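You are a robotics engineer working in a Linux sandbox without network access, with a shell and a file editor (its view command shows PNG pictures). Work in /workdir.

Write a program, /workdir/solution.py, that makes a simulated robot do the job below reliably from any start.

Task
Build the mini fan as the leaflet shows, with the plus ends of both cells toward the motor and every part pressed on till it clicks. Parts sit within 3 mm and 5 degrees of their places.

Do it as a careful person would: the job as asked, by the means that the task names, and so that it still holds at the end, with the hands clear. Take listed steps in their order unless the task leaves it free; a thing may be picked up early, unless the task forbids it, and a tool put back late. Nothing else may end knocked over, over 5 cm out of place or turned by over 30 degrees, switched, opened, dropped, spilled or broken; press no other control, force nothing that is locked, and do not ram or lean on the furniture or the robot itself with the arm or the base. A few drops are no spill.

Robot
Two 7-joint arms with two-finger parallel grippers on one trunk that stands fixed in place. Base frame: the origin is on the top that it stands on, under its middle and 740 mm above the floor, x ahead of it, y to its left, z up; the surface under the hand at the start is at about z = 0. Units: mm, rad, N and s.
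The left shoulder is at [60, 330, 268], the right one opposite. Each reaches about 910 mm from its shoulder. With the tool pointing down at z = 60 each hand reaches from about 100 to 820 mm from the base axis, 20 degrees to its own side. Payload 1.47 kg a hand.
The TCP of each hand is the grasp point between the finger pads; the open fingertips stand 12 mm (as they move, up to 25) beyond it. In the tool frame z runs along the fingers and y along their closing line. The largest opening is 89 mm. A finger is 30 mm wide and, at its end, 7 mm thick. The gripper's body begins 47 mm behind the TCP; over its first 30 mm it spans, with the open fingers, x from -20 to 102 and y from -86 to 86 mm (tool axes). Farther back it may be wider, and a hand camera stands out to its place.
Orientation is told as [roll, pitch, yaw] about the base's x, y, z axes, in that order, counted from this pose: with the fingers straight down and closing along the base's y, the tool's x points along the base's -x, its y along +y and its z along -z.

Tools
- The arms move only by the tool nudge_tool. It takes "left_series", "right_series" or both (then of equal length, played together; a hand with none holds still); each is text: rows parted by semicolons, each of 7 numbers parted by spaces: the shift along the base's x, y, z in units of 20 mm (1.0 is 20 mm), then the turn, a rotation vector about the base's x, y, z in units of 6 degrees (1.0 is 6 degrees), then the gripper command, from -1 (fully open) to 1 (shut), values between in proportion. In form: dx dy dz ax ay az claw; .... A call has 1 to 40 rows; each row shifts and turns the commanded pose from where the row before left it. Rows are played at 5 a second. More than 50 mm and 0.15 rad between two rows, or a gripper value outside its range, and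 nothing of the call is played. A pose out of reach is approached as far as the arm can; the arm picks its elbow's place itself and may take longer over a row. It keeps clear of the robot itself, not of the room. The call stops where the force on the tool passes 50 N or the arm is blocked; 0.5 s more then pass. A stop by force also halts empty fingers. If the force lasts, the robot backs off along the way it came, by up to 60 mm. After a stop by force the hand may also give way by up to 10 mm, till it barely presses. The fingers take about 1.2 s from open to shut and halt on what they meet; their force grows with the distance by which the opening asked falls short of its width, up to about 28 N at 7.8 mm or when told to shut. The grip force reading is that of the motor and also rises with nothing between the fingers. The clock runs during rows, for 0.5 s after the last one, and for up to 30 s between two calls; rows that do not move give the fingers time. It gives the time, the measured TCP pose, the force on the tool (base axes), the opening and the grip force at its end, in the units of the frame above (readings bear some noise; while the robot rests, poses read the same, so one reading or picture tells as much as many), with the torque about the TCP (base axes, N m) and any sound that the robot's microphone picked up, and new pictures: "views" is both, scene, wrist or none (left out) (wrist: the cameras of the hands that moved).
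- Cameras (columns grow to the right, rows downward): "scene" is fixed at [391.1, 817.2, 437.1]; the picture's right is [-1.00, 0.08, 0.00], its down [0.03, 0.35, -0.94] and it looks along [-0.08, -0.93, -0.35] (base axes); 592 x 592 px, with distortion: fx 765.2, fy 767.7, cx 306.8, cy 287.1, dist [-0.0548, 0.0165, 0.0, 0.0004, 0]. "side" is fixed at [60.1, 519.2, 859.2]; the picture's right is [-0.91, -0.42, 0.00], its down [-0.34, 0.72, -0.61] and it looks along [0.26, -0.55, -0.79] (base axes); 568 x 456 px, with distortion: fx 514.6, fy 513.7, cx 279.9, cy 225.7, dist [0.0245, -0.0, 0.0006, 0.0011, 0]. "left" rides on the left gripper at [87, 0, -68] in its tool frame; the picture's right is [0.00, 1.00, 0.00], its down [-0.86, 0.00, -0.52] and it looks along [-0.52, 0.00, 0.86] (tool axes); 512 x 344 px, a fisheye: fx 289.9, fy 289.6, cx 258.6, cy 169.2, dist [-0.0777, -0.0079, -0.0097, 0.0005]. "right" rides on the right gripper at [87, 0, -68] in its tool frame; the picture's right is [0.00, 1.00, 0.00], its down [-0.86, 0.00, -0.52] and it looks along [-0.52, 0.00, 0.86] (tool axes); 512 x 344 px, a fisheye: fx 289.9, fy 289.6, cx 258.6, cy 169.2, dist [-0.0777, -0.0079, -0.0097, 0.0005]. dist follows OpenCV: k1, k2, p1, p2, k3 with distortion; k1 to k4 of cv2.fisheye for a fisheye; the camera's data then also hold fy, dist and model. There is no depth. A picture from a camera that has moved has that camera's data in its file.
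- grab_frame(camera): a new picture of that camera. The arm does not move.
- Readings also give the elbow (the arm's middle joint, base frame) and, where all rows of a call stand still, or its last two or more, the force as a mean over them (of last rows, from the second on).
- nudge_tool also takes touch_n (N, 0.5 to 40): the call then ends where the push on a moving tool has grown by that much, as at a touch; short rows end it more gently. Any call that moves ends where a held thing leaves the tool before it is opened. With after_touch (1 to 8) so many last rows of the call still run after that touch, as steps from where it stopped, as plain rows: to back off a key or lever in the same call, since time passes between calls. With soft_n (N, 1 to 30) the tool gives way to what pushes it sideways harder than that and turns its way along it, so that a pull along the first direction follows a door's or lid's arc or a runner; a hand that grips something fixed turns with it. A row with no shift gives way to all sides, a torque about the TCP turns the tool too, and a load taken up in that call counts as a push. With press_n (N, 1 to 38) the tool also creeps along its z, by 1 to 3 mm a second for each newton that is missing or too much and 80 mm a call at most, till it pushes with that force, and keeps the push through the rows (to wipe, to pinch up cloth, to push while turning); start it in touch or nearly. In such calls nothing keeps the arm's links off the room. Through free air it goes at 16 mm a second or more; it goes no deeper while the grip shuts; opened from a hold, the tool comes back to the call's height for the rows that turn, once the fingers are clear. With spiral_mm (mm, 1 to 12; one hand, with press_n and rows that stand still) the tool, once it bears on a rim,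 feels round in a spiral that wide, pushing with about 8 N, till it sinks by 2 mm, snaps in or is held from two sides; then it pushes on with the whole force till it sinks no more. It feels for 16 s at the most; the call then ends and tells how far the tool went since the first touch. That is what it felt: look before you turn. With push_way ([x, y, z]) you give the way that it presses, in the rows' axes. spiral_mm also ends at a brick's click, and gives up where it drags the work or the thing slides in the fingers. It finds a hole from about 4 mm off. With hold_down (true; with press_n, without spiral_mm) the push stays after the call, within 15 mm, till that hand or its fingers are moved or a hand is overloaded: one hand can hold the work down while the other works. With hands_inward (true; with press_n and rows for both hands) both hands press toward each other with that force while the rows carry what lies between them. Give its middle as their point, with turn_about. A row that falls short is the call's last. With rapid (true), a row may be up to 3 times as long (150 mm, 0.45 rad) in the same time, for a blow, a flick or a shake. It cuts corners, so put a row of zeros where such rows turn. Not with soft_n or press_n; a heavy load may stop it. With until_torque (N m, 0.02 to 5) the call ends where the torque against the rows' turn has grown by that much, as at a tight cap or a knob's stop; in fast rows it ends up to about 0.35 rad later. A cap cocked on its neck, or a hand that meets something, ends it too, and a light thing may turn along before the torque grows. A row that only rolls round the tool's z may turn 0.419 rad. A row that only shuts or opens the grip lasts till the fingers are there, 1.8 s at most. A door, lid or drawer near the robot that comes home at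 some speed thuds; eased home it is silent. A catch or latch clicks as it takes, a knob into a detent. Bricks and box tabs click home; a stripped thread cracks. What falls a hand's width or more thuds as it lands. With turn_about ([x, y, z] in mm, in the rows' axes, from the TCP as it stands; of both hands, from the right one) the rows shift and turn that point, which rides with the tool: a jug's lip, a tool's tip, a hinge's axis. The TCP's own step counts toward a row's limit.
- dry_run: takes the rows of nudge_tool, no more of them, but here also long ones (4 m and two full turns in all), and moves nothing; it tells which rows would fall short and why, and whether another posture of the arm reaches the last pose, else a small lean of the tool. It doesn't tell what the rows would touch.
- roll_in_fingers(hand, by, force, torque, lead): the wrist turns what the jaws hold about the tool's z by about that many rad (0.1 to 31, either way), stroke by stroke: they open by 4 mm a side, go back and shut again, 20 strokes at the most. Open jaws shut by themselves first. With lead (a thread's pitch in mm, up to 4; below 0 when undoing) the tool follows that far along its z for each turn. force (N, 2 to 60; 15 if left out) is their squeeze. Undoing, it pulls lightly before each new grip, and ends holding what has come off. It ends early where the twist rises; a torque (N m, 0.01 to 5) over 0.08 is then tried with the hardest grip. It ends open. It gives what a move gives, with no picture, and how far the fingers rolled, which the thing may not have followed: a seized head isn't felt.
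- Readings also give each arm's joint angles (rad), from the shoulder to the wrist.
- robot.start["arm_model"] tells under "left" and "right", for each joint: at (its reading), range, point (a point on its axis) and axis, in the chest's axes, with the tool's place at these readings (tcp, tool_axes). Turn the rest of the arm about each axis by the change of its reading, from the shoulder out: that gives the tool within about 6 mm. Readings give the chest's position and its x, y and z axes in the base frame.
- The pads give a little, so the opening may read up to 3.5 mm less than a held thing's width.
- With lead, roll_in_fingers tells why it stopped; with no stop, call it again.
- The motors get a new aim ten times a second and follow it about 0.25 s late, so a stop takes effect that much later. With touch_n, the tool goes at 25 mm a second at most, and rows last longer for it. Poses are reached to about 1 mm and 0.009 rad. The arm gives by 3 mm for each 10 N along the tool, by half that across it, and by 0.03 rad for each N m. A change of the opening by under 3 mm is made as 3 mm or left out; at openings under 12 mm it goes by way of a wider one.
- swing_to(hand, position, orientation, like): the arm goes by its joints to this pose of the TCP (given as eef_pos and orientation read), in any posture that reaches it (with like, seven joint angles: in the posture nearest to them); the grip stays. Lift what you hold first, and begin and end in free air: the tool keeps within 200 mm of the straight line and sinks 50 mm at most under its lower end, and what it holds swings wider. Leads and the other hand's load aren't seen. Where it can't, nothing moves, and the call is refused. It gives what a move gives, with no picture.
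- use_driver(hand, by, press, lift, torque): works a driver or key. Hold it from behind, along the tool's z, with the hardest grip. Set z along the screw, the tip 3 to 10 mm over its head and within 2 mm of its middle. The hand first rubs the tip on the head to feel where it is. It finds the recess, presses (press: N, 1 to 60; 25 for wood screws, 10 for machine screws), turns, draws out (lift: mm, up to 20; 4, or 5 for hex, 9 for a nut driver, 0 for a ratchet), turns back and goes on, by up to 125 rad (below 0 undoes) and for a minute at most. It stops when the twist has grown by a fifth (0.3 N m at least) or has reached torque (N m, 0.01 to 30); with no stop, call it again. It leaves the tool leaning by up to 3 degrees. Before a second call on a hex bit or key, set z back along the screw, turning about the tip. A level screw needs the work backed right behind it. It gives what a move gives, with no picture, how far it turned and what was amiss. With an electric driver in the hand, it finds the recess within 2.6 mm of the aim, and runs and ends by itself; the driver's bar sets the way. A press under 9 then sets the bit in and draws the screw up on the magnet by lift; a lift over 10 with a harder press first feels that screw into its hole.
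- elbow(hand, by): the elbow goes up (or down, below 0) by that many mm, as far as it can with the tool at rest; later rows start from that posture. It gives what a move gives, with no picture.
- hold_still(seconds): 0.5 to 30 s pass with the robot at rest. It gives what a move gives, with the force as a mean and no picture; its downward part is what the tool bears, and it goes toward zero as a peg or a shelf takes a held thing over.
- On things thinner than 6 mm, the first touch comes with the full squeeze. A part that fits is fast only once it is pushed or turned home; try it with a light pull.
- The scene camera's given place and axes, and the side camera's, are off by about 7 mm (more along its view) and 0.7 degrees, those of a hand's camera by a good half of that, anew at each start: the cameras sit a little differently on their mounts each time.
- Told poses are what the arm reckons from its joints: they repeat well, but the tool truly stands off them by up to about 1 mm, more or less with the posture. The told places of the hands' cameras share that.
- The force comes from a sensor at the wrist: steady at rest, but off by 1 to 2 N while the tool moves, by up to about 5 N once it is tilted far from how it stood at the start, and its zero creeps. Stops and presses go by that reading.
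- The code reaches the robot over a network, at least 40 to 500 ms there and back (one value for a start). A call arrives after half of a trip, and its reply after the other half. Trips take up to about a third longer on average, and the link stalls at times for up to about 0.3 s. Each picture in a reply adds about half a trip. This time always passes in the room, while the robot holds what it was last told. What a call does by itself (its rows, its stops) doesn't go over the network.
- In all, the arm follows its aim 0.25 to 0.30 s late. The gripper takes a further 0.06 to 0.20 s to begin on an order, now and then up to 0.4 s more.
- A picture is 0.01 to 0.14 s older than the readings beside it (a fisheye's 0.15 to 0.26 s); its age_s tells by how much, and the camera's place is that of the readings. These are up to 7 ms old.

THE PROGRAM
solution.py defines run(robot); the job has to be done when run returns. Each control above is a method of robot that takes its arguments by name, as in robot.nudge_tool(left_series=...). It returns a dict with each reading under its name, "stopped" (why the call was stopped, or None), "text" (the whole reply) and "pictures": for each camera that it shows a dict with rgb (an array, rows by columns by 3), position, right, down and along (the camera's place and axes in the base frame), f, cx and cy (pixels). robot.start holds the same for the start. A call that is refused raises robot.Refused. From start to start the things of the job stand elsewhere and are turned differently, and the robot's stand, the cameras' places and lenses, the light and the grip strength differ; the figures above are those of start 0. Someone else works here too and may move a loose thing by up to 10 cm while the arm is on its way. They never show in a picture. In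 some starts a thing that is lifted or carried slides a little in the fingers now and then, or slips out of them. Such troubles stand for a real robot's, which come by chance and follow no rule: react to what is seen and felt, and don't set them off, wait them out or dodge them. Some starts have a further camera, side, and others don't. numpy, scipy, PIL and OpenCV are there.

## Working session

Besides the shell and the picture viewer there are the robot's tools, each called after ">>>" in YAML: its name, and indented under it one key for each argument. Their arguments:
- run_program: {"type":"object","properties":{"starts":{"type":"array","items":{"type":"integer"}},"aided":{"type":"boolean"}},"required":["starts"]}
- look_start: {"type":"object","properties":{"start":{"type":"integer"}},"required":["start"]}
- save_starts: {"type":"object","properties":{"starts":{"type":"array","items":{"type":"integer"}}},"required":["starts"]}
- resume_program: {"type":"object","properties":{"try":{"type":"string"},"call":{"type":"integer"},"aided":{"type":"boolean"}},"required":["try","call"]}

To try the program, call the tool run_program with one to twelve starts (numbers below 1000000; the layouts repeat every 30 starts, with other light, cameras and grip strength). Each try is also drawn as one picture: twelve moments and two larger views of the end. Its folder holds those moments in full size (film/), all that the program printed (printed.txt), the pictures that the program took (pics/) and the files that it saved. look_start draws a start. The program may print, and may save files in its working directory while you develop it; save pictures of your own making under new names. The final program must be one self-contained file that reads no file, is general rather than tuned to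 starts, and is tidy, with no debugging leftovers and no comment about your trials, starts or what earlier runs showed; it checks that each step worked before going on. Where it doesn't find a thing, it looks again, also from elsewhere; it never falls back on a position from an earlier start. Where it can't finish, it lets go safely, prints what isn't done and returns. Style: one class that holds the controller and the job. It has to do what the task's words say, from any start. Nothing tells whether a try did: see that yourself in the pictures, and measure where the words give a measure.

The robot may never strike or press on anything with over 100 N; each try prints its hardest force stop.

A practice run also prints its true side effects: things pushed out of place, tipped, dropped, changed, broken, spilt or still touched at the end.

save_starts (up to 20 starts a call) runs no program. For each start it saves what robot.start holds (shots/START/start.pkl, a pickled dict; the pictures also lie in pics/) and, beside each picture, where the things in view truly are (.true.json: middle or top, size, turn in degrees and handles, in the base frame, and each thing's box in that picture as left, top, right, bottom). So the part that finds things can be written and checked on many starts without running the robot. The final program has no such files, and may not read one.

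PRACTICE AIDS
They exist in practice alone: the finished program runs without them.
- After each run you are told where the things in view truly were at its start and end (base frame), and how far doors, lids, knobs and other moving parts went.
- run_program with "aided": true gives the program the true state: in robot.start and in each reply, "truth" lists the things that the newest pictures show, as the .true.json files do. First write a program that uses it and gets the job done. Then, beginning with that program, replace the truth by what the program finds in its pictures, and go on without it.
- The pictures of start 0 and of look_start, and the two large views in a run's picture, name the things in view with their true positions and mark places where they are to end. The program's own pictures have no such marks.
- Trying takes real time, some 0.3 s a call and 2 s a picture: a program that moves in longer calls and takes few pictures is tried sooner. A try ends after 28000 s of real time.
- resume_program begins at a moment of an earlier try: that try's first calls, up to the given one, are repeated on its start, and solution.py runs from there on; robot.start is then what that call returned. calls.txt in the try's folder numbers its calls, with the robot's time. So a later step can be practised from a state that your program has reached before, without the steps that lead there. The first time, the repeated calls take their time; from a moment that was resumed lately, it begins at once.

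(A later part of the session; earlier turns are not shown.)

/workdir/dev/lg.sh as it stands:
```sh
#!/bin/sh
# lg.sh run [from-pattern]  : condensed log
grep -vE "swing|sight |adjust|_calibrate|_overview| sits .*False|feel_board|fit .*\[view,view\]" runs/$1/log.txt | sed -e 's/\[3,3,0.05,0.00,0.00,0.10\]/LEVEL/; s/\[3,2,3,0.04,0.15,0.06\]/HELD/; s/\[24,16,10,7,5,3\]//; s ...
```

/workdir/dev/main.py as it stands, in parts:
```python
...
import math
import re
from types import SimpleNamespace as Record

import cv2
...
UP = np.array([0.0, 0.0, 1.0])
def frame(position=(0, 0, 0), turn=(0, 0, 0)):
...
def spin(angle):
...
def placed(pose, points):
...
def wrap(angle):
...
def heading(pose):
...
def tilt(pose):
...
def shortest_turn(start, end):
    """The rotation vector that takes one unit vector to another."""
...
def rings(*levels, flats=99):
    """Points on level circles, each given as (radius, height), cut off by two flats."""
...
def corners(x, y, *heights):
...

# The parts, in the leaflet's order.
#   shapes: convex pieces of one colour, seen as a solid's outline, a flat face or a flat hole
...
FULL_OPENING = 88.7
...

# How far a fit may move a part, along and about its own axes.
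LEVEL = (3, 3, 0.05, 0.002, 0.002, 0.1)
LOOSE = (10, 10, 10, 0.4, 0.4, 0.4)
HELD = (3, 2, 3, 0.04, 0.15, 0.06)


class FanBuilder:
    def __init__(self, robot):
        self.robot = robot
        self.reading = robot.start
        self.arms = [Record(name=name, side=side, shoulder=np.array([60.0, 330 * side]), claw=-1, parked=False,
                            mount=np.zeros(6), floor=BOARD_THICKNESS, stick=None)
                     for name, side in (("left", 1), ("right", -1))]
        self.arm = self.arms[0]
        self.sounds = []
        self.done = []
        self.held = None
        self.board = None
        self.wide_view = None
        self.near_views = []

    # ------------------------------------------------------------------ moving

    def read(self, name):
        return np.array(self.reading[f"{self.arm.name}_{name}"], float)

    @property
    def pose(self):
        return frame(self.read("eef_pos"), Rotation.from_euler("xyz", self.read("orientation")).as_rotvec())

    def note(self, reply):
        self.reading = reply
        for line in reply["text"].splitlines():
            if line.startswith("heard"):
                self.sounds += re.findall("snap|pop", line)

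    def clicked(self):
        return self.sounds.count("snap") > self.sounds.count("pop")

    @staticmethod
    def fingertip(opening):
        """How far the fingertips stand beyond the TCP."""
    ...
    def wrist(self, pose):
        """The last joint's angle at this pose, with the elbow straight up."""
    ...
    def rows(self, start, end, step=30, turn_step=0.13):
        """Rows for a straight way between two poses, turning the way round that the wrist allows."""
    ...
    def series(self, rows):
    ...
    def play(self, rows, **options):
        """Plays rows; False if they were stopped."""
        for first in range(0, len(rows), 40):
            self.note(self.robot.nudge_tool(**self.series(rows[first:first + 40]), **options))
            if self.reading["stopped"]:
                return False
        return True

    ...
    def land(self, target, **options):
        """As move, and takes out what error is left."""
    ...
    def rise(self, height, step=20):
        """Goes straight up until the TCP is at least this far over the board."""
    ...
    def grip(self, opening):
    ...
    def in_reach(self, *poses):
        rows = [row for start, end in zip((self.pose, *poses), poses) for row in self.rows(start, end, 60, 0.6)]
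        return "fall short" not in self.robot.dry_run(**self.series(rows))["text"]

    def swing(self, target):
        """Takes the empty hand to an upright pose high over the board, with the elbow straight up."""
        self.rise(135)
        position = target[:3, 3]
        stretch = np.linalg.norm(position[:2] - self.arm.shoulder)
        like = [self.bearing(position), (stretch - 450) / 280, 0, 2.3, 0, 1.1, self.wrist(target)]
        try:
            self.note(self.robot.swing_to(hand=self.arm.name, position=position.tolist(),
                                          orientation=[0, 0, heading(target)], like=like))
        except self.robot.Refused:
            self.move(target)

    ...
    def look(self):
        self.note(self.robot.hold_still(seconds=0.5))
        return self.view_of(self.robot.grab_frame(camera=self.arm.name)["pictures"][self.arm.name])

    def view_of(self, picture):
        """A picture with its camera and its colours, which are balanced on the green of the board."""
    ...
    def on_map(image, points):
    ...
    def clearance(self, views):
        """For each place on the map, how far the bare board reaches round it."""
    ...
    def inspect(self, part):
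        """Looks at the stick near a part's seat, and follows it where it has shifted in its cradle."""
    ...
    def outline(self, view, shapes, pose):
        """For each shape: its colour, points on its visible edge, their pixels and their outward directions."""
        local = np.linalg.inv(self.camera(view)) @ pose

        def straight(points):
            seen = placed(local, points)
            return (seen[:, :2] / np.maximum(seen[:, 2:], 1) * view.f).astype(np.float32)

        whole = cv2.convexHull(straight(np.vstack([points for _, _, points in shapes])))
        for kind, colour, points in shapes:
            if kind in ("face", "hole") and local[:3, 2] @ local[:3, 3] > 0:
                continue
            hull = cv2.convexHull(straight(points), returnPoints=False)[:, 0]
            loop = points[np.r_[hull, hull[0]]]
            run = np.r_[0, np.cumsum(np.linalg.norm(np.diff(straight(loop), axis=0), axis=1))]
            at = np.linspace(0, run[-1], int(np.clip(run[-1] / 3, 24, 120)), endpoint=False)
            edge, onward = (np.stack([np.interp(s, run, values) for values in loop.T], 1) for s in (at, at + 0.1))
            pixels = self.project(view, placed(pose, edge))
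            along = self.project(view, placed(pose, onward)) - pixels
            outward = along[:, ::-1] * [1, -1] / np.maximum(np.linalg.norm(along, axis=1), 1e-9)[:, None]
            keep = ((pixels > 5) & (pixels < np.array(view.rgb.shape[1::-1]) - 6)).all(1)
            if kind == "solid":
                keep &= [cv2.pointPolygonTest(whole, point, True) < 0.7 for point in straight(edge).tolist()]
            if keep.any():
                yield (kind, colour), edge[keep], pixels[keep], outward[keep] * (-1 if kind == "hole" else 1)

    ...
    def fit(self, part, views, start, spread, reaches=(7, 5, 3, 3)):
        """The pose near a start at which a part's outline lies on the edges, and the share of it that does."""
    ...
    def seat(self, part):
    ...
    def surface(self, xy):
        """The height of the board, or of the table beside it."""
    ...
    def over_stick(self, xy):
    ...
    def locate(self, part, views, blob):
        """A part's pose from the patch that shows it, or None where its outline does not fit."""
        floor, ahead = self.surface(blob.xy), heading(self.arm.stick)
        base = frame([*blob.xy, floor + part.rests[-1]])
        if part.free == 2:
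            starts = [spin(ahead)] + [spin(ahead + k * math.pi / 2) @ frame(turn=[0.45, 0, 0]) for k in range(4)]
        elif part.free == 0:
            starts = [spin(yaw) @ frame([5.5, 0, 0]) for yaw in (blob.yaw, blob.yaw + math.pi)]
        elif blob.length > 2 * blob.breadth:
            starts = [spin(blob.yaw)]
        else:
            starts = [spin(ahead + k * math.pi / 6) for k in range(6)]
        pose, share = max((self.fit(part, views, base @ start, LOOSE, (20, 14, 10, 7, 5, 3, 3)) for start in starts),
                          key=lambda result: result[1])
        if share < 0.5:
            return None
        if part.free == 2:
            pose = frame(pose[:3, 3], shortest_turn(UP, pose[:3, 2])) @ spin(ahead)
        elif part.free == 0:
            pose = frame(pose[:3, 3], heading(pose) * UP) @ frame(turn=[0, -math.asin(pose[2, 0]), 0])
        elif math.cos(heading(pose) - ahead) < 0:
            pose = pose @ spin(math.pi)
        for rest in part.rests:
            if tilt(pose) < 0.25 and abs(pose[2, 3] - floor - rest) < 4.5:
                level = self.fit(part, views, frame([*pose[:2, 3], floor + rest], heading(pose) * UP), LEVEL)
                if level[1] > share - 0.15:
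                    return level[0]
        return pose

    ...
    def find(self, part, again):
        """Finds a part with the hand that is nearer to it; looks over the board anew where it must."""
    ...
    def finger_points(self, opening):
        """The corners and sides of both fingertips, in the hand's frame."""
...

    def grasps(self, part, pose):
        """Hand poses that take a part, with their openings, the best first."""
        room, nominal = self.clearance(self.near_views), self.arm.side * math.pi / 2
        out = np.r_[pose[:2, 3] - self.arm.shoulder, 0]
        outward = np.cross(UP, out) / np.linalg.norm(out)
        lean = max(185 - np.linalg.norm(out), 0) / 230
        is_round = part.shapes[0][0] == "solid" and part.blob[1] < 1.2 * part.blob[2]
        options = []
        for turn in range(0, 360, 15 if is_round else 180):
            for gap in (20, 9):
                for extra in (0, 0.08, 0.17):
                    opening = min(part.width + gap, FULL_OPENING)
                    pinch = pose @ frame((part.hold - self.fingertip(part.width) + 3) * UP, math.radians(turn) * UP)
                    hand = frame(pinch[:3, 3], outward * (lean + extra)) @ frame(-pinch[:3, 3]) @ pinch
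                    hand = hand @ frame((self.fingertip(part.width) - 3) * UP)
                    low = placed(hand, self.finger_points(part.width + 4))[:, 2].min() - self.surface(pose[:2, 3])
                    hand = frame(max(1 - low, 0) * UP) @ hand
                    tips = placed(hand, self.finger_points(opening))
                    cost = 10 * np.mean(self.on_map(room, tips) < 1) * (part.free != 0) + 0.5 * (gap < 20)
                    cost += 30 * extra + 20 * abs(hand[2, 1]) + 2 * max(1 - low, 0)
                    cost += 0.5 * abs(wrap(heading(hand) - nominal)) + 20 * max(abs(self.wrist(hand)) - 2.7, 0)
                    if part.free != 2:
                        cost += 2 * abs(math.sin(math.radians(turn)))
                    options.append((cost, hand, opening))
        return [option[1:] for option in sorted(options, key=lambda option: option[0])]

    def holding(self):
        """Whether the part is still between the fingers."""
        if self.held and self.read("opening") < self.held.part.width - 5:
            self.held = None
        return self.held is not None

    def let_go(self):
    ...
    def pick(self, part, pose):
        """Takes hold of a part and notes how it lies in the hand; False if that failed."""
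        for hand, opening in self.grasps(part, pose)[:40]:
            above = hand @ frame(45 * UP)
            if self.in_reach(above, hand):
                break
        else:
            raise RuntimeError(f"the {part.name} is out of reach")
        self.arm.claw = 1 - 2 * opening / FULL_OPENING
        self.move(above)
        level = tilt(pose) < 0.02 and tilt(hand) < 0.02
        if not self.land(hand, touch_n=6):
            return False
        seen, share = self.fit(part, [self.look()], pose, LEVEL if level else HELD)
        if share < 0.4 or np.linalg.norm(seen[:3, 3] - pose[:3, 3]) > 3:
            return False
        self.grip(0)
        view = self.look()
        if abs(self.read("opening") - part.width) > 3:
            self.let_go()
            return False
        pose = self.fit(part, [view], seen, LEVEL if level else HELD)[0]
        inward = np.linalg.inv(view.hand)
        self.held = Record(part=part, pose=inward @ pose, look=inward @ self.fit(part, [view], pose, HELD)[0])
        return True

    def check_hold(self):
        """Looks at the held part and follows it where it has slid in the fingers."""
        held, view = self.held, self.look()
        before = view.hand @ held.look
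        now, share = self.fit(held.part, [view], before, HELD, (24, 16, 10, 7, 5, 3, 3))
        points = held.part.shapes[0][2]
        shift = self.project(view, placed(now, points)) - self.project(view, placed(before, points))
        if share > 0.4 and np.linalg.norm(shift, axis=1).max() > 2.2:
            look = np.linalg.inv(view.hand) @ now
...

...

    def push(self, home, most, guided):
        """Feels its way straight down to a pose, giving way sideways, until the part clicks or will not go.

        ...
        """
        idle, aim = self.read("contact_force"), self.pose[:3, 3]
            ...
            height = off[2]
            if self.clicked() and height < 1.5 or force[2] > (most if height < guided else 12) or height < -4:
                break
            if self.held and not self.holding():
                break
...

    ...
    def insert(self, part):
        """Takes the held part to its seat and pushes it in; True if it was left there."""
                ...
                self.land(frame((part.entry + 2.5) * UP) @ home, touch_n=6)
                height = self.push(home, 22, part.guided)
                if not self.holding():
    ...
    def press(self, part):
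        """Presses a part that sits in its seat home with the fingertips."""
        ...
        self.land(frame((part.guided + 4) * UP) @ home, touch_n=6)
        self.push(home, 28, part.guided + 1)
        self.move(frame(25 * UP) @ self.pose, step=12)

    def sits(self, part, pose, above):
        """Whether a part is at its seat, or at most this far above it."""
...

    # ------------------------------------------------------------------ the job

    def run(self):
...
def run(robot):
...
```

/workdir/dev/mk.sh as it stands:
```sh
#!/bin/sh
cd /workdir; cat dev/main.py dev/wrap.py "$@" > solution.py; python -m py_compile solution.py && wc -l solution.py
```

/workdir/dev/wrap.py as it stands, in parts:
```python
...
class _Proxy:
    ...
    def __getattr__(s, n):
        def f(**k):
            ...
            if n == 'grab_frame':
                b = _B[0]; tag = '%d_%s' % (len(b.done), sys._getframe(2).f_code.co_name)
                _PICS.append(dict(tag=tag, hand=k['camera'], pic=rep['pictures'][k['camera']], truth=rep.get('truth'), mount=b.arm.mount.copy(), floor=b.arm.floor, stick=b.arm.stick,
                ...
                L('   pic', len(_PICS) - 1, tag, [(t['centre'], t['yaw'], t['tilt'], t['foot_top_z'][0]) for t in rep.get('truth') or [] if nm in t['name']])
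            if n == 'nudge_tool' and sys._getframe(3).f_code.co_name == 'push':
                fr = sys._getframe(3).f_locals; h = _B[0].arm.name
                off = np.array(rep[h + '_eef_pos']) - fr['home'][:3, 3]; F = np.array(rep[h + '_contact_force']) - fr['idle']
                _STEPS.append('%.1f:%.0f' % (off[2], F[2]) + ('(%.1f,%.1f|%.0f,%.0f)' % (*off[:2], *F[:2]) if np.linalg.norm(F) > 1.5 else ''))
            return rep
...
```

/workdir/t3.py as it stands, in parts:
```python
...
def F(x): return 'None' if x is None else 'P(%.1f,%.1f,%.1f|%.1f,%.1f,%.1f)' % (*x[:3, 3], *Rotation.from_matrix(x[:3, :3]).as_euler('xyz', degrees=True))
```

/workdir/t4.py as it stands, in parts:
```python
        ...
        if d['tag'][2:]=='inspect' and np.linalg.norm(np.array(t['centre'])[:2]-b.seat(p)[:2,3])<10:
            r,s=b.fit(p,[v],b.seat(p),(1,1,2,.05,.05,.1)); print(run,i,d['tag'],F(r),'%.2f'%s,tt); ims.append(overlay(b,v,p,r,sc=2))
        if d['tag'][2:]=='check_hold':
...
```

View /workdir/m1.png

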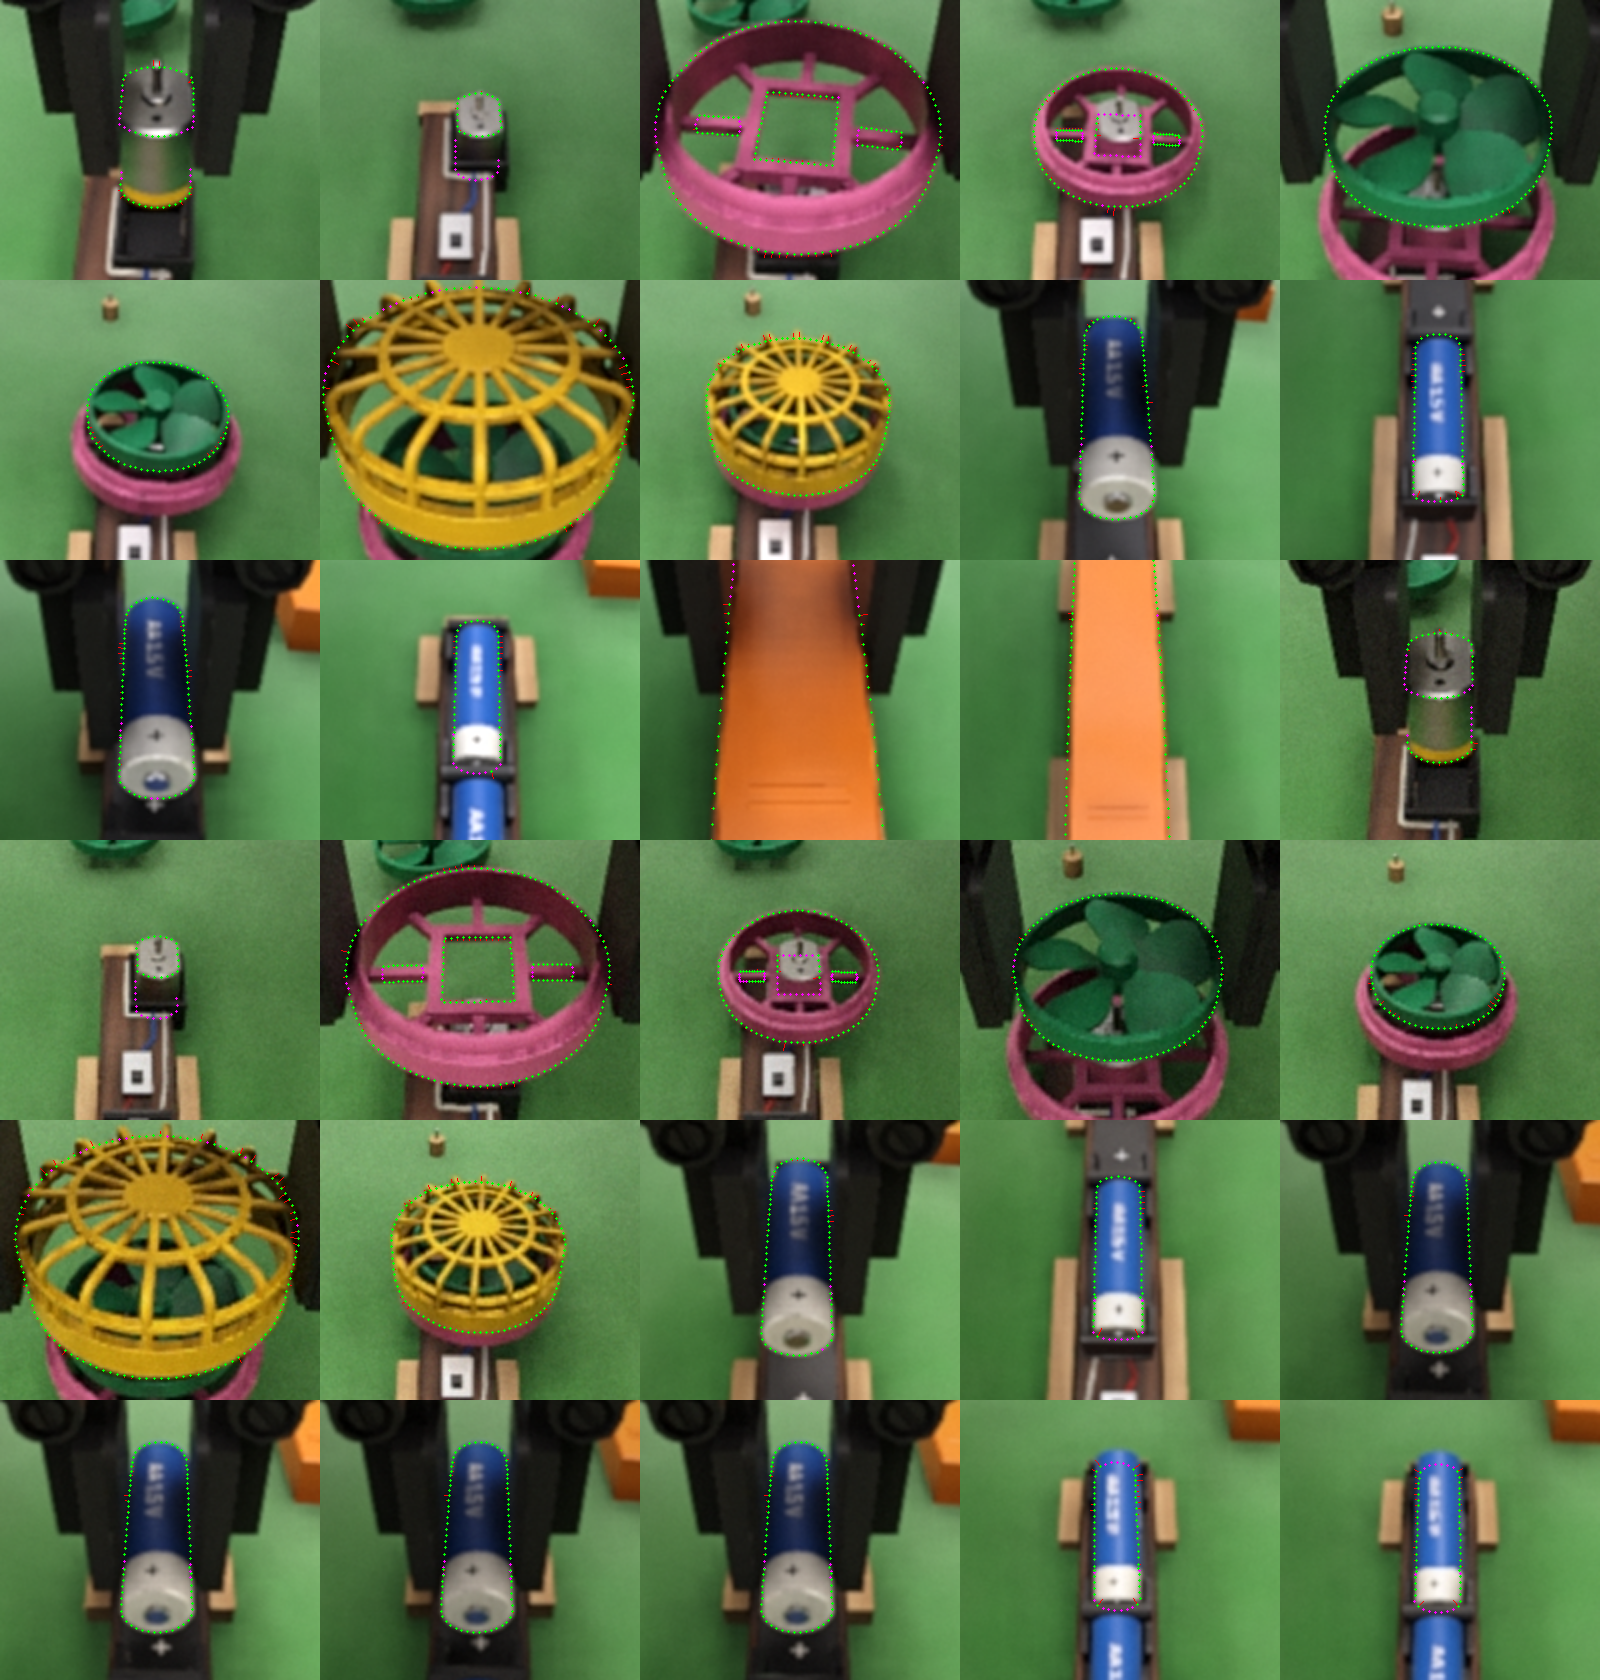

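```bash
cd /workdir && python - <<'E'
s=open('dev/main.py').read()
def R(a,b):
    global s
    assert s.count(a)==1,(s.count(a),a)
    s=s.replace(a,b)
old=s[s.index("# The parts, in the leaflet's order."):s.index("SIGNS = ")]
new='''# How far a fit may move a part, along and about its own axes.
LEVEL = (3, 3, 0.05, 0.002, 0.002, 0.1)
LOOSE = (10, 10, 10, 0.4, 0.4, 0.4)
SEATED = (1, 1, 2, 0.05, 0.1, 0.1)
HELD_BY_FLATS = (3, 0.5, 3, 0.004, 0.15, 0.004)
HELD_BY_RIM = (3, 2, 3, 0.04, 0.15, 0.15)

# The parts, in the leaflet's order.
#   shapes: convex pieces of one colour: a solid's outline, a rib or a seam within it, a flat face or hole
#   blob: height, length and breadth of the first shape seen from above
#   rests: heights of the origin when the part lies level;  free: the axis that it is round about
#   width, hold, slack: the opening, the TCP's height over the origin and the part's play when it is held
#   seat: its place on the stick;  entry: how far above that it first touches
#   guided: below this height it keeps its way by itself;  gentle: the most that it is pushed with till then
#   top, thumb: the height and the opening at which the fingertips press it home
CELL = dict(shapes=[("solid", "blue", rings((7, -25), (7, 14))[:, ::-1]),
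                    ("solid", "grey", rings((7, 14), (7, 23.8))[:, ::-1]),
                    ("seam", "blue", rings((7, 14))[np.arange(-7, 8), ::-1])],
            blob=(7, 42, 15), rests=[7], free=0, width=14, hold=21.5, slack=HELD_BY_FLATS,
            entry=14, guided=7.5, gentle=3.5, top=7, thumb=0)
PARTS = [
    Record(name="motor", seat=(115.5, -8, 3),
           shapes=[("face", "grey", rings((10, 24), flats=7.2)),
                   ("solid", "warm", rings((9.9, 0), (9.9, 3), flats=7.7))],
           blob=(24, 20, 15), rests=[0], free=None, width=15, hold=42, slack=HELD_BY_FLATS,
           entry=13, guided=5, gentle=11, top=24.6, thumb=8),
    Record(name="dish", seat=(115.5, -8, 16),
           shapes=[("solid", "pink", rings((29, 0), (29, 7.4), (25.7, 11.6))),
                   ("hole", "pink", corners(9.8, 7.75, 2.8)),
                   ("rib", "pink", corners(1.25, 4.5, 0, 2.8) + [0, 17, 0]),
                   ("rib", "pink", corners(1.25, 4.5, 0, 2.8) - [0, 17, 0])],
           blob=(6, 60, 58), rests=[0], free=None, width=58, hold=23.7, slack=HELD_BY_RIM,
           entry=12, guided=5, gentle=7, top=11.6, thumb=48),
    Record(name="propeller", seat=(115.5, -8, 30),
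           shapes=[("solid", "teal", rings((22.9, 0.8), (22.9, 7)))],
           blob=(12, 47, 45), rests=[0, 10], free=2, width=46, hold=25, slack=HELD_BY_RIM,
           entry=7, guided=3.3, gentle=7, top=11, thumb=0),
    Record(name="cage", seat=(115.5, -8, 24),
           shapes=[("solid", "warm", rings((29.7, 0), (29.7, 6), (29.6, 16), (20.6, 21.8)))],
           blob=(10, 64, 60), rests=[0], free=2, width=59, hold=23.5, slack=HELD_BY_RIM,
           entry=5, guided=2.8, gentle=7, top=22, thumb=0),
    Record(name="first cell", seat=(28, 0, 19.3), **CELL),
    Record(name="second cell", seat=(-28, 0, 19.3), **CELL),
    Record(name="cover", seat=(0, 0, 9.9),
           shapes=[("solid", "warm", corners(59.3, 13.05, 0, 18.8))],
           blob=(10, 122, 31), rests=[0], free=None, width=26, hold=31, slack=HELD_BY_FLATS,
           entry=16, guided=3.3, gentle=6, top=19.6, thumb=0),
]
'''
s=s.replace(old,new)
old=s[s.index("\n# How far a fit may move a part",s.index("MAP = ")):s.index("\n\nclass FanBuilder")]
s=s.replace(old,"")
R('''            hull = cv2.convexHull(straight(points), returnPoints=False)[:, 0]
            loop = points[np.r_[hull, hull[0]]]
''','''            hull = cv2.convexHull(straight(points), returnPoints=False)[:, 0]
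            loop = points if kind == "seam" else points[np.r_[hull, hull[0]]]
''')
R('''    def note(self, reply):
        self.reading = reply
        for line in reply["text"].splitlines():
            if line.startswith("heard"):
                self.sounds += re.findall("snap|pop", line)
''','''    def call(self, control, **arguments):
        """Works a control, and keeps the readings and the sounds of its reply."""
        reply = getattr(self.robot, control)(**arguments)
        if "left_eef_pos" in reply:
            self.reading = reply
        for line in reply["text"].splitlines():
            if line.startswith("heard"):
                self.sounds += re.findall("snap|pop", line)
        return reply
''')
R('''            self.note(self.robot.nudge_tool(**self.series(rows[first:first + 40]), **options))
            if self.reading["stopped"]:
''','''            if self.call("nudge_tool", **self.series(rows[first:first + 40]), **options)["stopped"]:
''')
R('self.robot.dry_run(**self.series(rows))["text"]','self.call("dry_run", **self.series(rows))["text"]')
R('''            self.note(self.robot.swing_to(hand=self.arm.name, position=position.tolist(),
                                          orientation=[0, 0, heading(target)], like=like))
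''','''            self.call("swing_to", hand=self.arm.name, position=position.tolist(),
                      orientation=[0, 0, heading(target)], like=like)
''')
R('''        self.note(self.robot.hold_still(seconds=0.5))
        return self.view_of(self.robot.grab_frame(camera=self.arm.name)["pictures"][self.arm.name])''','''        self.call("hold_still", seconds=0.5)
        return self.view_of(self.call("grab_frame", camera=self.arm.name)["pictures"][self.arm.name])''')
R("        if share < 0.5:\n","        if share < (0.35 if self.over_stick(blob.xy) else 0.5):\n")
old=s[s.index("    def grasps("):s.index("    def holding(")]
new='''    def grasps(self, part, pose):
        """Hand poses that take a part, with their openings, the best first."""
        room, nominal = self.clearance(self.near_views), self.arm.side * math.pi / 2
        out = np.r_[pose[:2, 3] - self.arm.shoulder, 0]
        outward = np.cross(UP, out) / np.linalg.norm(out)
        least = max(185 - np.linalg.norm(out), 0) / 230  # near its own column the arm needs a lean
        ahead = self.fingertip(part.width) - 3
        options = []
        for turn, gap, extra in product(range(0, 360, 15 if part.slack is HELD_BY_RIM else 180), (20, 9), (0, 0.08, 0.17)):
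            opening = min(part.width + gap, FULL_OPENING)
            pinch = pose @ frame((part.hold - ahead) * UP, math.radians(turn) * UP)
            axis = np.eye(3)[0 if part.free == 0 else 1]  # a lean about this keeps the pads on the part
            gain = pinch[:3, :3] @ axis @ outward
            hand = pinch @ frame(turn=axis * math.copysign(least + extra, gain)) @ frame(ahead * UP)
            low = placed(hand, self.finger_points(part.width + 4))[:, 2].min() - self.surface(pose[:2, 3])
            hand = frame(max(1 - low, 0) * UP) @ hand
            tips = placed(hand, self.finger_points(opening))
            cost = 10 * np.mean(self.on_map(room, tips) < 1) * (part.free != 0) + 0.5 * (gap < 20)
            cost += 30 * extra + 20 * (least + extra) * (1 - abs(gain)) + 20 * abs(pinch[2, 1]) + 2 * max(1 - low, 0)
            cost += 0.5 * abs(wrap(heading(hand) - nominal)) + 20 * max(abs(self.wrist(hand)) - 2.7, 0)
            if part.free != 2:
                cost += 2 * abs(math.sin(math.radians(turn)))
            options.append((cost, hand, opening))
        return [option[1:] for option in sorted(options, key=lambda option: option[0])]

'''
s=s.replace(old,new)
R("import re\n","import re\nfrom itertools import product\n")
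old=s[s.index("        level = tilt(pose) < 0.02 and"):s.index("    def check_hold(")]
new='''        if not self.land(hand, touch_n=6):
            return False
        spread = LEVEL if tilt(pose) < 0.01 else HELD_BY_RIM
        seen, share = self.fit(part, [self.look()], pose, spread)
        if share < 0.35 or np.linalg.norm(seen[:3, 3] - pose[:3, 3]) > 3:
            return False
        self.grip(0)
        view = self.look()
        if abs(self.read("opening") - part.width) > 3:
            self.let_go()
            return False
        if part.slack is HELD_BY_FLATS:
            across = view.hand[:3, 1] * np.sign(view.hand[:3, 1] @ seen[:3, 1])
            seen[:3, :3] = Rotation.from_rotvec(shortest_turn(seen[:3, 1], across)).as_matrix() @ seen[:3, :3]
            spread = np.minimum(spread, (3, 3, 3, 0.004, 0.15, 0.004))
        pose, inward = self.fit(part, [view], seen, spread)[0], np.linalg.inv(view.hand)
        self.held = Record(part=part, pose=inward @ pose, look=inward @ self.fit(part, [view], pose, part.slack)[0])
        return True

'''
s=s.replace(old,new)
R("self.fit(held.part, [view], before, HELD, (24,","self.fit(held.part, [view], before, held.part.slack, (24,")
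R("def push(self, home, most, guided):","def push(self, part, home, most):")
R('''            if self.clicked() and height < 1.5 or force[2] > (most if height < guided else 12) or height < -4:
                break
''','''            limit = most if height < part.guided else part.gentle
            if self.clicked() and height < 2 or force[2] > limit or height < -2.5:
                break
''')
R("self.push(home, 22, part.guided)","self.push(part, home, 22)")
R("self.push(home, 28, part.guided + 1)","self.push(part, home, 28)")
old=s[s.index("    def sits("):s.index("    # ------------------------------------------------------------------ the job")]
new='''    def sits(self, part, pose):
        """Whether a part is in its seat: home if it has clicked, else ready to be pressed."""
        off = np.linalg.inv(self.seat(part)) @ pose
        above, slant, twist = (3, 0.09, 0.08) if self.clicked() else (part.guided + 1, 0.14, 0.05)
        axis = 0 if part.free == 0 else 2
        return (np.hypot(*off[:2, 3]) < 2.5 and -3 < off[2, 3] < above and off[axis, axis] > math.cos(slant)
                and (part.free is not None or abs(off[1, 0]) < twist))

    def build_in(self, part):
        """Fits one part, starting over whenever it is lost or will not go in."""
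        self.sounds = []
        at_seat, presses = False, 0
        for step in range(16):
            if at_seat:
                pose, share = self.fit(part, [self.inspect(part)], self.seat(part), SEATED)
                at_seat = share > 0.3 and self.sits(part, pose) and (self.clicked() or presses < 2)
            if not at_seat:
                pose = self.find(part, again=step > 0)
                at_seat = self.sits(part, pose)
            if at_seat and self.clicked():
                self.done.append(part)
                return
            if at_seat and presses < 3:
                self.press(part)
                presses += 1
            else:
                at_seat, presses = self.pick(part, pose) and self.insert(part), 0
                self.held = None
                self.rise(90)
        raise RuntimeError(f"the {part.name} did not click home")

'''
s=s.replace(old,new)
open('dev/main.py','w').write(s)
s=open('dev/wrap.py').read()
s=s.replace("sys._getframe(2).f_code.co_name)","sys._getframe(3).f_code.co_name)").replace("sys._getframe(3).f_code.co_name == 'push'","sys._getframe(4).f_code.co_name == 'push'").replace("fr = sys._getframe(3).f_locals","fr = sys._getframe(4).f_locals")
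s=s.replace("""('(%.1f,%.1f|%.0f,%.0f)' % (*off[:2], *F[:2]) if np.linalg.norm(F) > 1.5 else ''))""","""('(%.1f,%.1f|%.0f,%.0f|%.2f,%.2f)' % (*off[:2], *F[:2], *rep[h + '_ft_torque'][:2]) if np.linalg.norm(F) > 1.5 else ''))""")
open('dev/wrap.py','w').write(s)
E
sed -i 's/P(\*t\[.centre.\]\[:2\],z,0,0,-90),HELD,/P(*t["centre"][:2],z,0,0,-90),p.slack,/; s/(1,1,2,.05,.05,.1)/SEATED/' t4.py; python t4.py 017_start8 | grep -E " [45]_"
cat > dev/x_yaw.py <<'E'

def TEST(b):
    hf, gr = b.hand_for, b.grasps
    def hand_for(place):
        n = b.held.part.name
        return hf(place @ spin(math.radians({'propeller': 36, 'cage': 11}.get(n, 0))))
    def grasps(part, pose):
        g = gr(part, pose)
        if part.name == 'first cell':
            g = [(frame(pose[:3, 3], [0, -0.3, 0]) @ frame(-pose[:3, 3]) @ frame([0, 0, 0.5]) @ h, o) for h, o in g]
        return g
    b.hand_for, b.grasps = hand_for, grasps
    b.run()
E
dev/mk.sh dev/x_yaw.py
```

```text
017_start8 46 4_survey P(264.8,278.9,32.4|0.0,-0.0,-89.7) ([265.0, 280.0, 32.0], -90.0, 3, 25.0)
017_start8 49 4_check_hold P(310.0,103.2,88.4|-0.0,-5.6,-90.0) 0.47 ([310.0, 102.0, 88.0], -90.0, 1, 80.0)
017_start8 50 4_inspect P(310.4,100.9,46.0|0.0,1.5,-89.3) 0.47 ([310.0, 102.0, 45.0], -90.0, 1, 38.0)
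017_start8 54 5_survey None ([215.0, 280.0, 32.0], -90.0, 3, 25.0)
017_start8 57 5_check_hold P(310.6,158.4,66.7|0.0,0.8,-89.9) 0.62 ([311.0, 160.0, 67.0], -90.0, 9, 58.0)
017_start8 58 5_check_hold P(310.1,157.8,66.3|0.0,1.3,-89.9) 0.62 ([310.0, 159.0, 66.0], -90.0, 9, 57.0)
017_start8 59 5_check_hold P(310.1,156.8,66.5|0.0,1.0,-90.0) 0.62 ([310.0, 158.0, 66.0], -90.0, 9, 57.0)
017_start8 60 5_check_hold P(310.4,159.4,66.0|0.0,1.2,-89.9) 0.61 ([310.0, 161.0, 66.0], -90.0, 9, 57.0)
017_start8 61 5_inspect P(309.9,157.3,46.4|0.0,0.6,-88.3) 0.40 ([310.0, 158.0, 50.0], -90.0, 19, 35.0)
017_start8 62 5_inspect P(310.2,157.2,46.0|0.0,0.6,-89.6) 0.37 ([310.0, 158.0, 50.0], -90.0, 19, 35.0)
017_start8 63 5_inspect P(309.9,157.2,46.4|0.0,0.9,-88.3) 0.38 ([310.0, 158.0, 50.0], -89.0, 19, 35.0)
017_start8 66 5_survey P(310.1,156.8,51.5|-0.0,6.4,-88.9) ([310.0, 158.0, 50.0], -89.0, 19, 35.0)
017_start8 71 5_survey P(311.1,156.9,51.7|0.0,7.3,-90.8) ([311.0, 158.0, 50.0], -92.0, 16, 36.0)
017_start8 76 5_survey P(311.0,157.0,50.7|0.0,9.3,-88.9) ([311.0, 158.0, 50.0], -90.0, 19, 35.0)
017_start8 79 5_check_hold P(311.4,160.1,69.7|0.0,-0.2,-90.0) 0.52 ([311.0, 161.0, 71.0], -91.0, 12, 62.0)
017_start8 82 5_survey P(311.4,156.8,51.5|0.0,7.2,-91.6) ([311.0, 158.0, 50.0], -92.0, 18, 36.0)
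017_start8 87 5_survey P(311.1,157.0,51.4|0.0,7.2,-90.1) ([311.0, 158.0, 50.0], -91.0, 21, 35.0)
017_start8 92 5_survey P(311.1,157.0,50.7|0.0,9.4,-89.5) ([311.0, 158.0, 50.0], -90.0, 19, 35.0)
944 solution.py
```

```bash
cd /workdir && sed -i 's/np.arange(-7, 8), ::-1/np.arange(7, -8, -1), ::-1/' dev/main.py && python t4.py 017_start0 017_start8 | grep -E " [45]_"; dev/mk.sh dev/x_yaw.py
```

```text
017_start0 41 4_survey P(263.2,230.8,32.2|0.0,-0.0,-89.8) ([265.0, 230.0, 32.0], -90.0, 3, 25.0)
017_start0 44 4_check_hold P(308.8,50.7,88.0|0.0,-0.3,-90.0) 0.93 ([310.0, 51.0, 88.0], -91.0, 5, 80.0)
017_start0 45 4_inspect P(307.7,52.1,45.7|-0.0,1.8,-90.1) 0.77 ([309.0, 52.0, 44.0], -90.0, 4, 36.0)
017_start0 47 5_survey P(263.3,230.7,32.2|0.0,-0.0,-89.8) ([265.0, 230.0, 32.0], -90.0, 3, 25.0)
017_start0 50 5_check_hold P(308.4,106.9,68.2|-0.0,-1.1,-89.9) 0.88 ([310.0, 107.0, 68.0], -90.0, 4, 60.0)
017_start0 51 5_inspect P(308.2,108.2,45.4|-0.0,1.9,-90.1) 0.73 ([310.0, 107.0, 45.0], -91.0, 4, 37.0)
017_start8 46 4_survey P(264.8,279.1,32.4|-0.0,-0.0,-89.7) ([265.0, 280.0, 32.0], -90.0, 3, 25.0)
017_start8 49 4_check_hold P(310.0,99.6,88.7|0.0,-0.0,-89.9) 0.94 ([310.0, 102.0, 88.0], -90.0, 1, 80.0)
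017_start8 50 4_inspect P(310.4,100.9,46.0|0.0,1.2,-89.4) 0.80 ([310.0, 102.0, 45.0], -90.0, 1, 38.0)
017_start8 54 5_survey None ([215.0, 280.0, 32.0], -90.0, 3, 25.0)
017_start8 57 5_check_hold P(310.6,158.2,66.9|0.0,0.6,-89.9) 0.95 ([311.0, 160.0, 67.0], -90.0, 9, 58.0)
017_start8 58 5_check_hold P(310.1,157.5,66.7|0.0,0.9,-89.9) 0.95 ([310.0, 159.0, 66.0], -90.0, 9, 57.0)
017_start8 59 5_check_hold P(310.1,156.6,66.7|0.0,0.7,-89.9) 0.95 ([310.0, 158.0, 66.0], -90.0, 9, 57.0)
017_start8 60 5_check_hold P(310.5,159.1,66.4|0.0,0.7,-89.9) 0.95 ([310.0, 161.0, 66.0], -90.0, 9, 57.0)
017_start8 61 5_inspect P(310.0,156.9,45.8|0.0,3.1,-88.4) 0.68 ([310.0, 158.0, 50.0], -90.0, 19, 35.0)
017_start8 62 5_inspect P(310.1,156.9,45.9|0.0,3.7,-89.1) 0.72 ([310.0, 158.0, 50.0], -90.0, 19, 35.0)
017_start8 63 5_inspect P(309.9,156.8,45.6|0.0,3.6,-88.2) 0.68 ([310.0, 158.0, 50.0], -89.0, 19, 35.0)
017_start8 66 5_survey P(310.1,157.0,49.4|0.0,15.1,-88.7) ([310.0, 158.0, 50.0], -89.0, 19, 35.0)
017_start8 71 5_survey P(311.0,157.1,49.9|0.0,14.5,-91.1) ([311.0, 158.0, 50.0], -92.0, 16, 36.0)
017_start8 76 5_survey P(311.0,157.0,49.6|0.0,15.5,-89.0) ([311.0, 158.0, 50.0], -90.0, 19, 35.0)
017_start8 79 5_check_hold P(311.4,159.1,71.2|0.0,-2.1,-90.0) 0.82 ([311.0, 161.0, 71.0], -91.0, 12, 62.0)
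017_start8 82 5_survey P(311.3,156.9,49.8|0.0,14.4,-91.7) ([311.0, 158.0, 50.0], -92.0, 18, 36.0)
017_start8 87 5_survey P(311.1,157.2,49.5|0.0,15.1,-90.4) ([311.0, 158.0, 50.0], -91.0, 21, 35.0)
017_start8 92 5_survey P(311.0,157.0,49.6|0.0,14.5,-89.5) ([311.0, 158.0, 50.0], -90.0, 19, 35.0)
944 solution.py
```

>>> run_program:
  starts: [0,8]
  aided: true

```text
start 0: the program ran to its end; ended at 771 s after 600 calls; force stops 0; side effects: none; picture: runs/018_start0/film.png
truly, at the start (base frame, mm): fan motor middle [230.0, -145.0, 42.0], turned -90.0 degrees; guard dish middle [235.0, -220.0, 31.0], turned -90.0 degrees; fan propeller middle [320.0, -140.0, 41.0], turned -90.0 degrees; guard cage middle [335.0, -220.0, 36.0], turned -90.0 degrees; blue cell middle [215.0, 230.0, 32.0], turned -90.0 degrees; blue cell middle [265.0, 230.0, 32.0], turned -90.0 degrees; battery cover middle [370.0, 230.0, 35.0], turned -90.0 degrees; mini fan leaflet middle [580.0, -24.0, 133.0], turned -90.0 degrees; fan stick middle [307.0, 45.0, 38.0], turned -90.0 degrees; mini fan board middle [300.0, 25.0, 21.0], turned -90.0 degrees
truly, at the end (base frame, mm): fan motor middle [302.0, -37.0, 45.0], turned -90.0 degrees; guard dish middle [302.0, -37.0, 47.0], turned -89.0 degrees; fan propeller middle [239.0, -154.0, 31.0], turned 133.0 degrees; guard cage middle [335.0, -220.0, 36.0], turned -90.0 degrees; blue cell middle [215.0, 230.0, 32.0], turned -90.0 degrees; blue cell middle [265.0, 230.0, 32.0], turned -90.0 degrees; battery cover middle [370.0, 230.0, 35.0], turned -90.0 degrees
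Stopped: the propeller did not click home. Not fitted: propeller, cage, first cell, second cell, cover

start 8: the program ran to its end; ended at 805 s after 589 calls; force stops 0; side effects: none; picture: runs/018_start8/film.png
truly, at the start (base frame, mm): fan motor middle [230.0, -95.0, 42.0], turned -90.0 degrees; guard dish middle [235.0, -170.0, 31.0], turned -90.0 degrees; fan propeller middle [320.0, -90.0, 41.0], turned -90.0 degrees; guard cage middle [335.0, -170.0, 36.0], turned -90.0 degrees; blue cell middle [215.0, 280.0, 32.0], turned -90.0 degrees; blue cell middle [265.0, 280.0, 32.0], turned -90.0 degrees; battery cover middle [370.0, 280.0, 35.0], turned -90.0 degrees; mini fan leaflet middle [581.0, 119.0, 133.0], turned -90.0 degrees; fan stick middle [307.0, 95.0, 38.0], turned -90.0 degrees; mini fan board middle [300.0, 75.0, 21.0], turned -90.0 degrees
truly, at the end (base frame, mm): fan motor middle [301.0, 14.0, 45.0], turned -91.0 degrees; guard dish middle [301.0, 14.0, 47.0], turned -90.0 degrees; fan propeller middle [275.0, -62.0, 31.0], turned 7.0 degrees; guard cage middle [335.0, -170.0, 36.0], turned -90.0 degrees; blue cell middle [215.0, 280.0, 32.0], turned -90.0 degrees; blue cell middle [265.0, 280.0, 32.0], turned -90.0 degrees; battery cover middle [370.0, 280.0, 35.0], turned -90.0 degrees
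Stopped: the propeller did not click home. Not fitted: propeller, cage, first cell, second cell, cover
```

```bash
cd /workdir && dev/lg.sh 018_start0 | grep -E "push|insert|set_down|locate|pick prop|!!" | head -40; dev/lg.sh 018_start8 | grep -E "push|!!" | head; sed -i 's/    b.hand_for, b.grasps = hand_for, grasps/    b.hand_for, b.grasps, b.awkward = hand_for, grasps, lambda h: tilt(h) > 0.2/' dev/x_yaw.py; dev/mk.sh dev/x_yaw.py
```

```text
118.8 locate motor [view,view] blob[231,-144]19x15 => P(230.4,-144.9,25.3|0,-0,-90.1) 
144.7    !! nudge_tool heard: snap
146.4 push motor P(302.3,-37.3,70.7|0,-0.1,-90.0) 22 => -1.00 13.4:0 11.3:0 9.2:1 7.9:0 6.0:0 3.4:0 1.5:0 1.3:7(0.6,0.5|-0,-3|-0.01,0.03) 1.2:10(0.6,0.4|-1,-1|0.06,0.07) 1.2:12(0.5,0.4|-0,-0|0.05,0.02) 0.3:17(0.6,0.5|-2,-2|-0.01,0.00) -1.0:17(0.5,0.1|-1,0|0.01,-0.01) -0.9:2(0.6,0.2|-1,-0|0.09,-0.05)
149.2 insert motor => True 
163.7 locate dish [view,view] blob[236,-220]59x58 => P(235.3,-220.4,25.3|0,0,-90.2) 
194.2    !! nudge_tool heard: snap
196.0 push dish P(302.5,-37.4,65.2|0.1,-0.1,-90.2) 22 => -0.03 13.0:0 10.8:0 8.7:0 6.3:-0 5.1:0 2.4:0 1.6:3(0.2,0.1|-0,-0|0.05,0.08) 1.5:5(0.2,0.2|0,-0|0.04,0.06) 1.5:5(0.1,0.1|0,0|0.04,0.09) 1.4:7(0.2,0.3|-0,-1|0.02,0.11) 1.3:12(0.4,0.3|-1,-1|0.00,0.14) 1.2:14(0.6,0.4|-1,-0|-0.03,0.10) -0.0:16(0.5,
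198.9 insert dish => True 
213.0 locate propeller [view,view] blob[321,-140]48x47 => P(320.2,-140.3,35.3|-0,-0,-89.9) 
223.5 pick propeller P(320.2,-140.3,35.3|-0,-0,-89.9) => True P(0.4,-0.1,-25.8|0.1,0.3,-0.0) P(320.1,-139.6,61.1|-0.1,-0.3,-89.9) w45.9
230.2    !! nudge_tool stopped in row 9 (right hand): the force on the tool changed by as much as was asked; the commanded pose now lies on the row's line,as far along as the tool got
235.4 set_down  => None 
235.4 insert propeller => False 
248.9 locate propeller [view,view] blob[378,-100]45x45 => P(376.9,-101.8,25.3|0,0,-89.9) 
257.7 pick propeller P(376.9,-101.8,25.3|0,0,-89.9) => True P(-0.2,0.1,-24.7|-0.1,0,-0.2) P(376.7,-101.5,50.0|0.1,0,-89.8) w45.2
264.7    !! nudge_tool stopped in row 9 (right hand): the force on the tool changed by as much as was asked; the commanded pose now lies on the row's line,as far along as the tool got
269.9 set_down  => None 
269.9 insert propeller => False 
283.7 locate propeller [view,view] blob[276,-112]45x45 => P(274.5,-113.5,25.3|-0,0,-89.9) 
293.0 pick propeller P(274.5,-113.5,25.3|-0,0,-89.9) => True P(-0.3,0.2,-25.0|0.3,0.2,-0.3) P(274.5,-112.9,50.3|-0.3,-0.2,-89.6) w45.9
300.0    !! nudge_tool stopped in row 8 (right hand): the force on the tool changed by as much as was asked; the commanded pose now lies on the row's line,as far along as the tool got
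305.1 set_down  => None 
305.1 insert propeller => False 
318.6 locate propeller [view,view] blob[212,-82]45x44 => P(212,-83.4,25.3|0,0,-89.9) 
327.3 pick propeller P(212,-83.4,25.3|0,0,-89.9) => True P(-0.3,-0.1,-24.9|-0,0.2,-0.0) P(211.9,-83.4,50.2|-0,-0.1,-89.9) w45.6
334.3    !! nudge_tool stopped in row 8 (right hand): the force on the tool changed by as much as was asked; the commanded pose now lies on the row's line,as far along as the tool got
339.5 set_down  => None 
339.5 insert propeller => False 
352.9 locate propeller [view,view] blob[277,-112]46x45 => P(276.1,-114.6,25.3|-0,-0,-89.9) 
363.3 pick propeller P(276.1,-114.6,25.3|-0,-0,-89.9) => True P(-0.7,0,-25.0|0.1,-0.1,0.2) P(275.9,-114.8,50.3|-0.1,0.1,-90.1) w45.6
370.3    !! nudge_tool stopped in row 9 (right hand): the force on the tool changed by as much as was asked; the commanded pose now lies on the row's line,as far along as the tool got
375.5 set_down  => None 
375.5 insert propeller => False 
388.9 locate propeller [view,view] blob[213,-89]45x45 => P(211.8,-90.2,25.3|-0,0,-89.9) 
397.6 pick propeller P(211.8,-90.2,25.3|-0,0,-89.9) => True P(-0.8,-0.1,-24.7|-0.3,0.3,-0.0) P(211.4,-90.5,50.0|0.3,-0.2,-89.9) w45.6
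403.8    !! nudge_tool stopped in row 9 (right hand): the force on the tool changed by as much as was asked; the commanded pose now lies on the row's line,as far along as the tool got
409.1 set_down  => None 
409.1 insert propeller => False 
422.4 locate propeller [view,view] blob[246,-152]46x45 => P(244.8,-155.2,25.3|-0,-0,-89.9) 
432.9 pick propeller P(244.8,-155.2,25.3|-0,-0,-89.9) => True P(-1.1,0.2,-25.2|0.1,0.3,-0.0) P(245.1,-155.6,50.5|-0.1,-0.2,-89.9) w45.9
160.9    !! nudge_tool heard: snap
162.9 push motor P(302.2,13.1,70.8|-0,-0.2,-90.3) 22 => -0.80 13.1:-0 12.0:-0 10.7:3(0.1,0.3|-0,-2|0.06,0.04) 8.3:-0 7.5:-0 6.4:-0 5.7:-1 4.2:-0 4.4:-0 2.8:-0 1.7:0 1.0:0 0.9:3(0.1,0.4|0,-1|0.05,0.02) 0.9:5(0.2,0.4|-0,-0|0.06,0.04) 0.9:7(0.2,0.2|-0,1|0.06,0.06) 0.8:9(0.1,0.3|0,-1|0.04,-0.01) 0.7:14(
211.5    !! nudge_tool heard: snap
213.3 push dish P(301.6,13.6,64.9|-0.1,-0.3,-91.0) 22 => 0.08 12.9:0 10.7:-0 8.9:0 6.5:0 4.1:0 2.8:0 1.1:1 1.1:4(-0.2,0.2|-0,-1|0.03,-0.02) 1.0:5(-0.1,0.2|-0,-0|0.09,0.02) 0.9:11(0,0.3|-2,-3|0.04,0.07) 0.9:11(0,0.2|0,-0|0.01,0.03) 0.1:14(0.1,0.2|-1,-2|-0.01,0.05) 0.2:0
250.4    !! nudge_tool stopped in row 10 (right hand): the force on the tool changed by as much as was asked; the commanded pose now lies on the row's line,as far along as the tool got
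287.8    !! nudge_tool stopped in row 10 (right hand): the force on the tool changed by as much as was asked; the commanded pose now lies on the row's line,as far along as the tool got
327.5    !! nudge_tool stopped in row 10 (right hand): the force on the tool changed by as much as was asked; the commanded pose now lies on the row's line,as far along as the tool got
390.7    !! nudge_tool stopped in row 9 (right hand): the force on the tool changed by as much as was asked; the commanded pose now lies on the row's line,as far along as the tool got
429.2    !! nudge_tool stopped in row 9 (right hand): the force on the tool changed by as much as was asked; the commanded pose now lies on the row's line,as far along as the tool got
466.1    !! nudge_tool stopped in row 10 (right hand): the force on the tool changed by as much as was asked; the commanded pose now lies on the row's line,as far along as the tool got
944 solution.py
```

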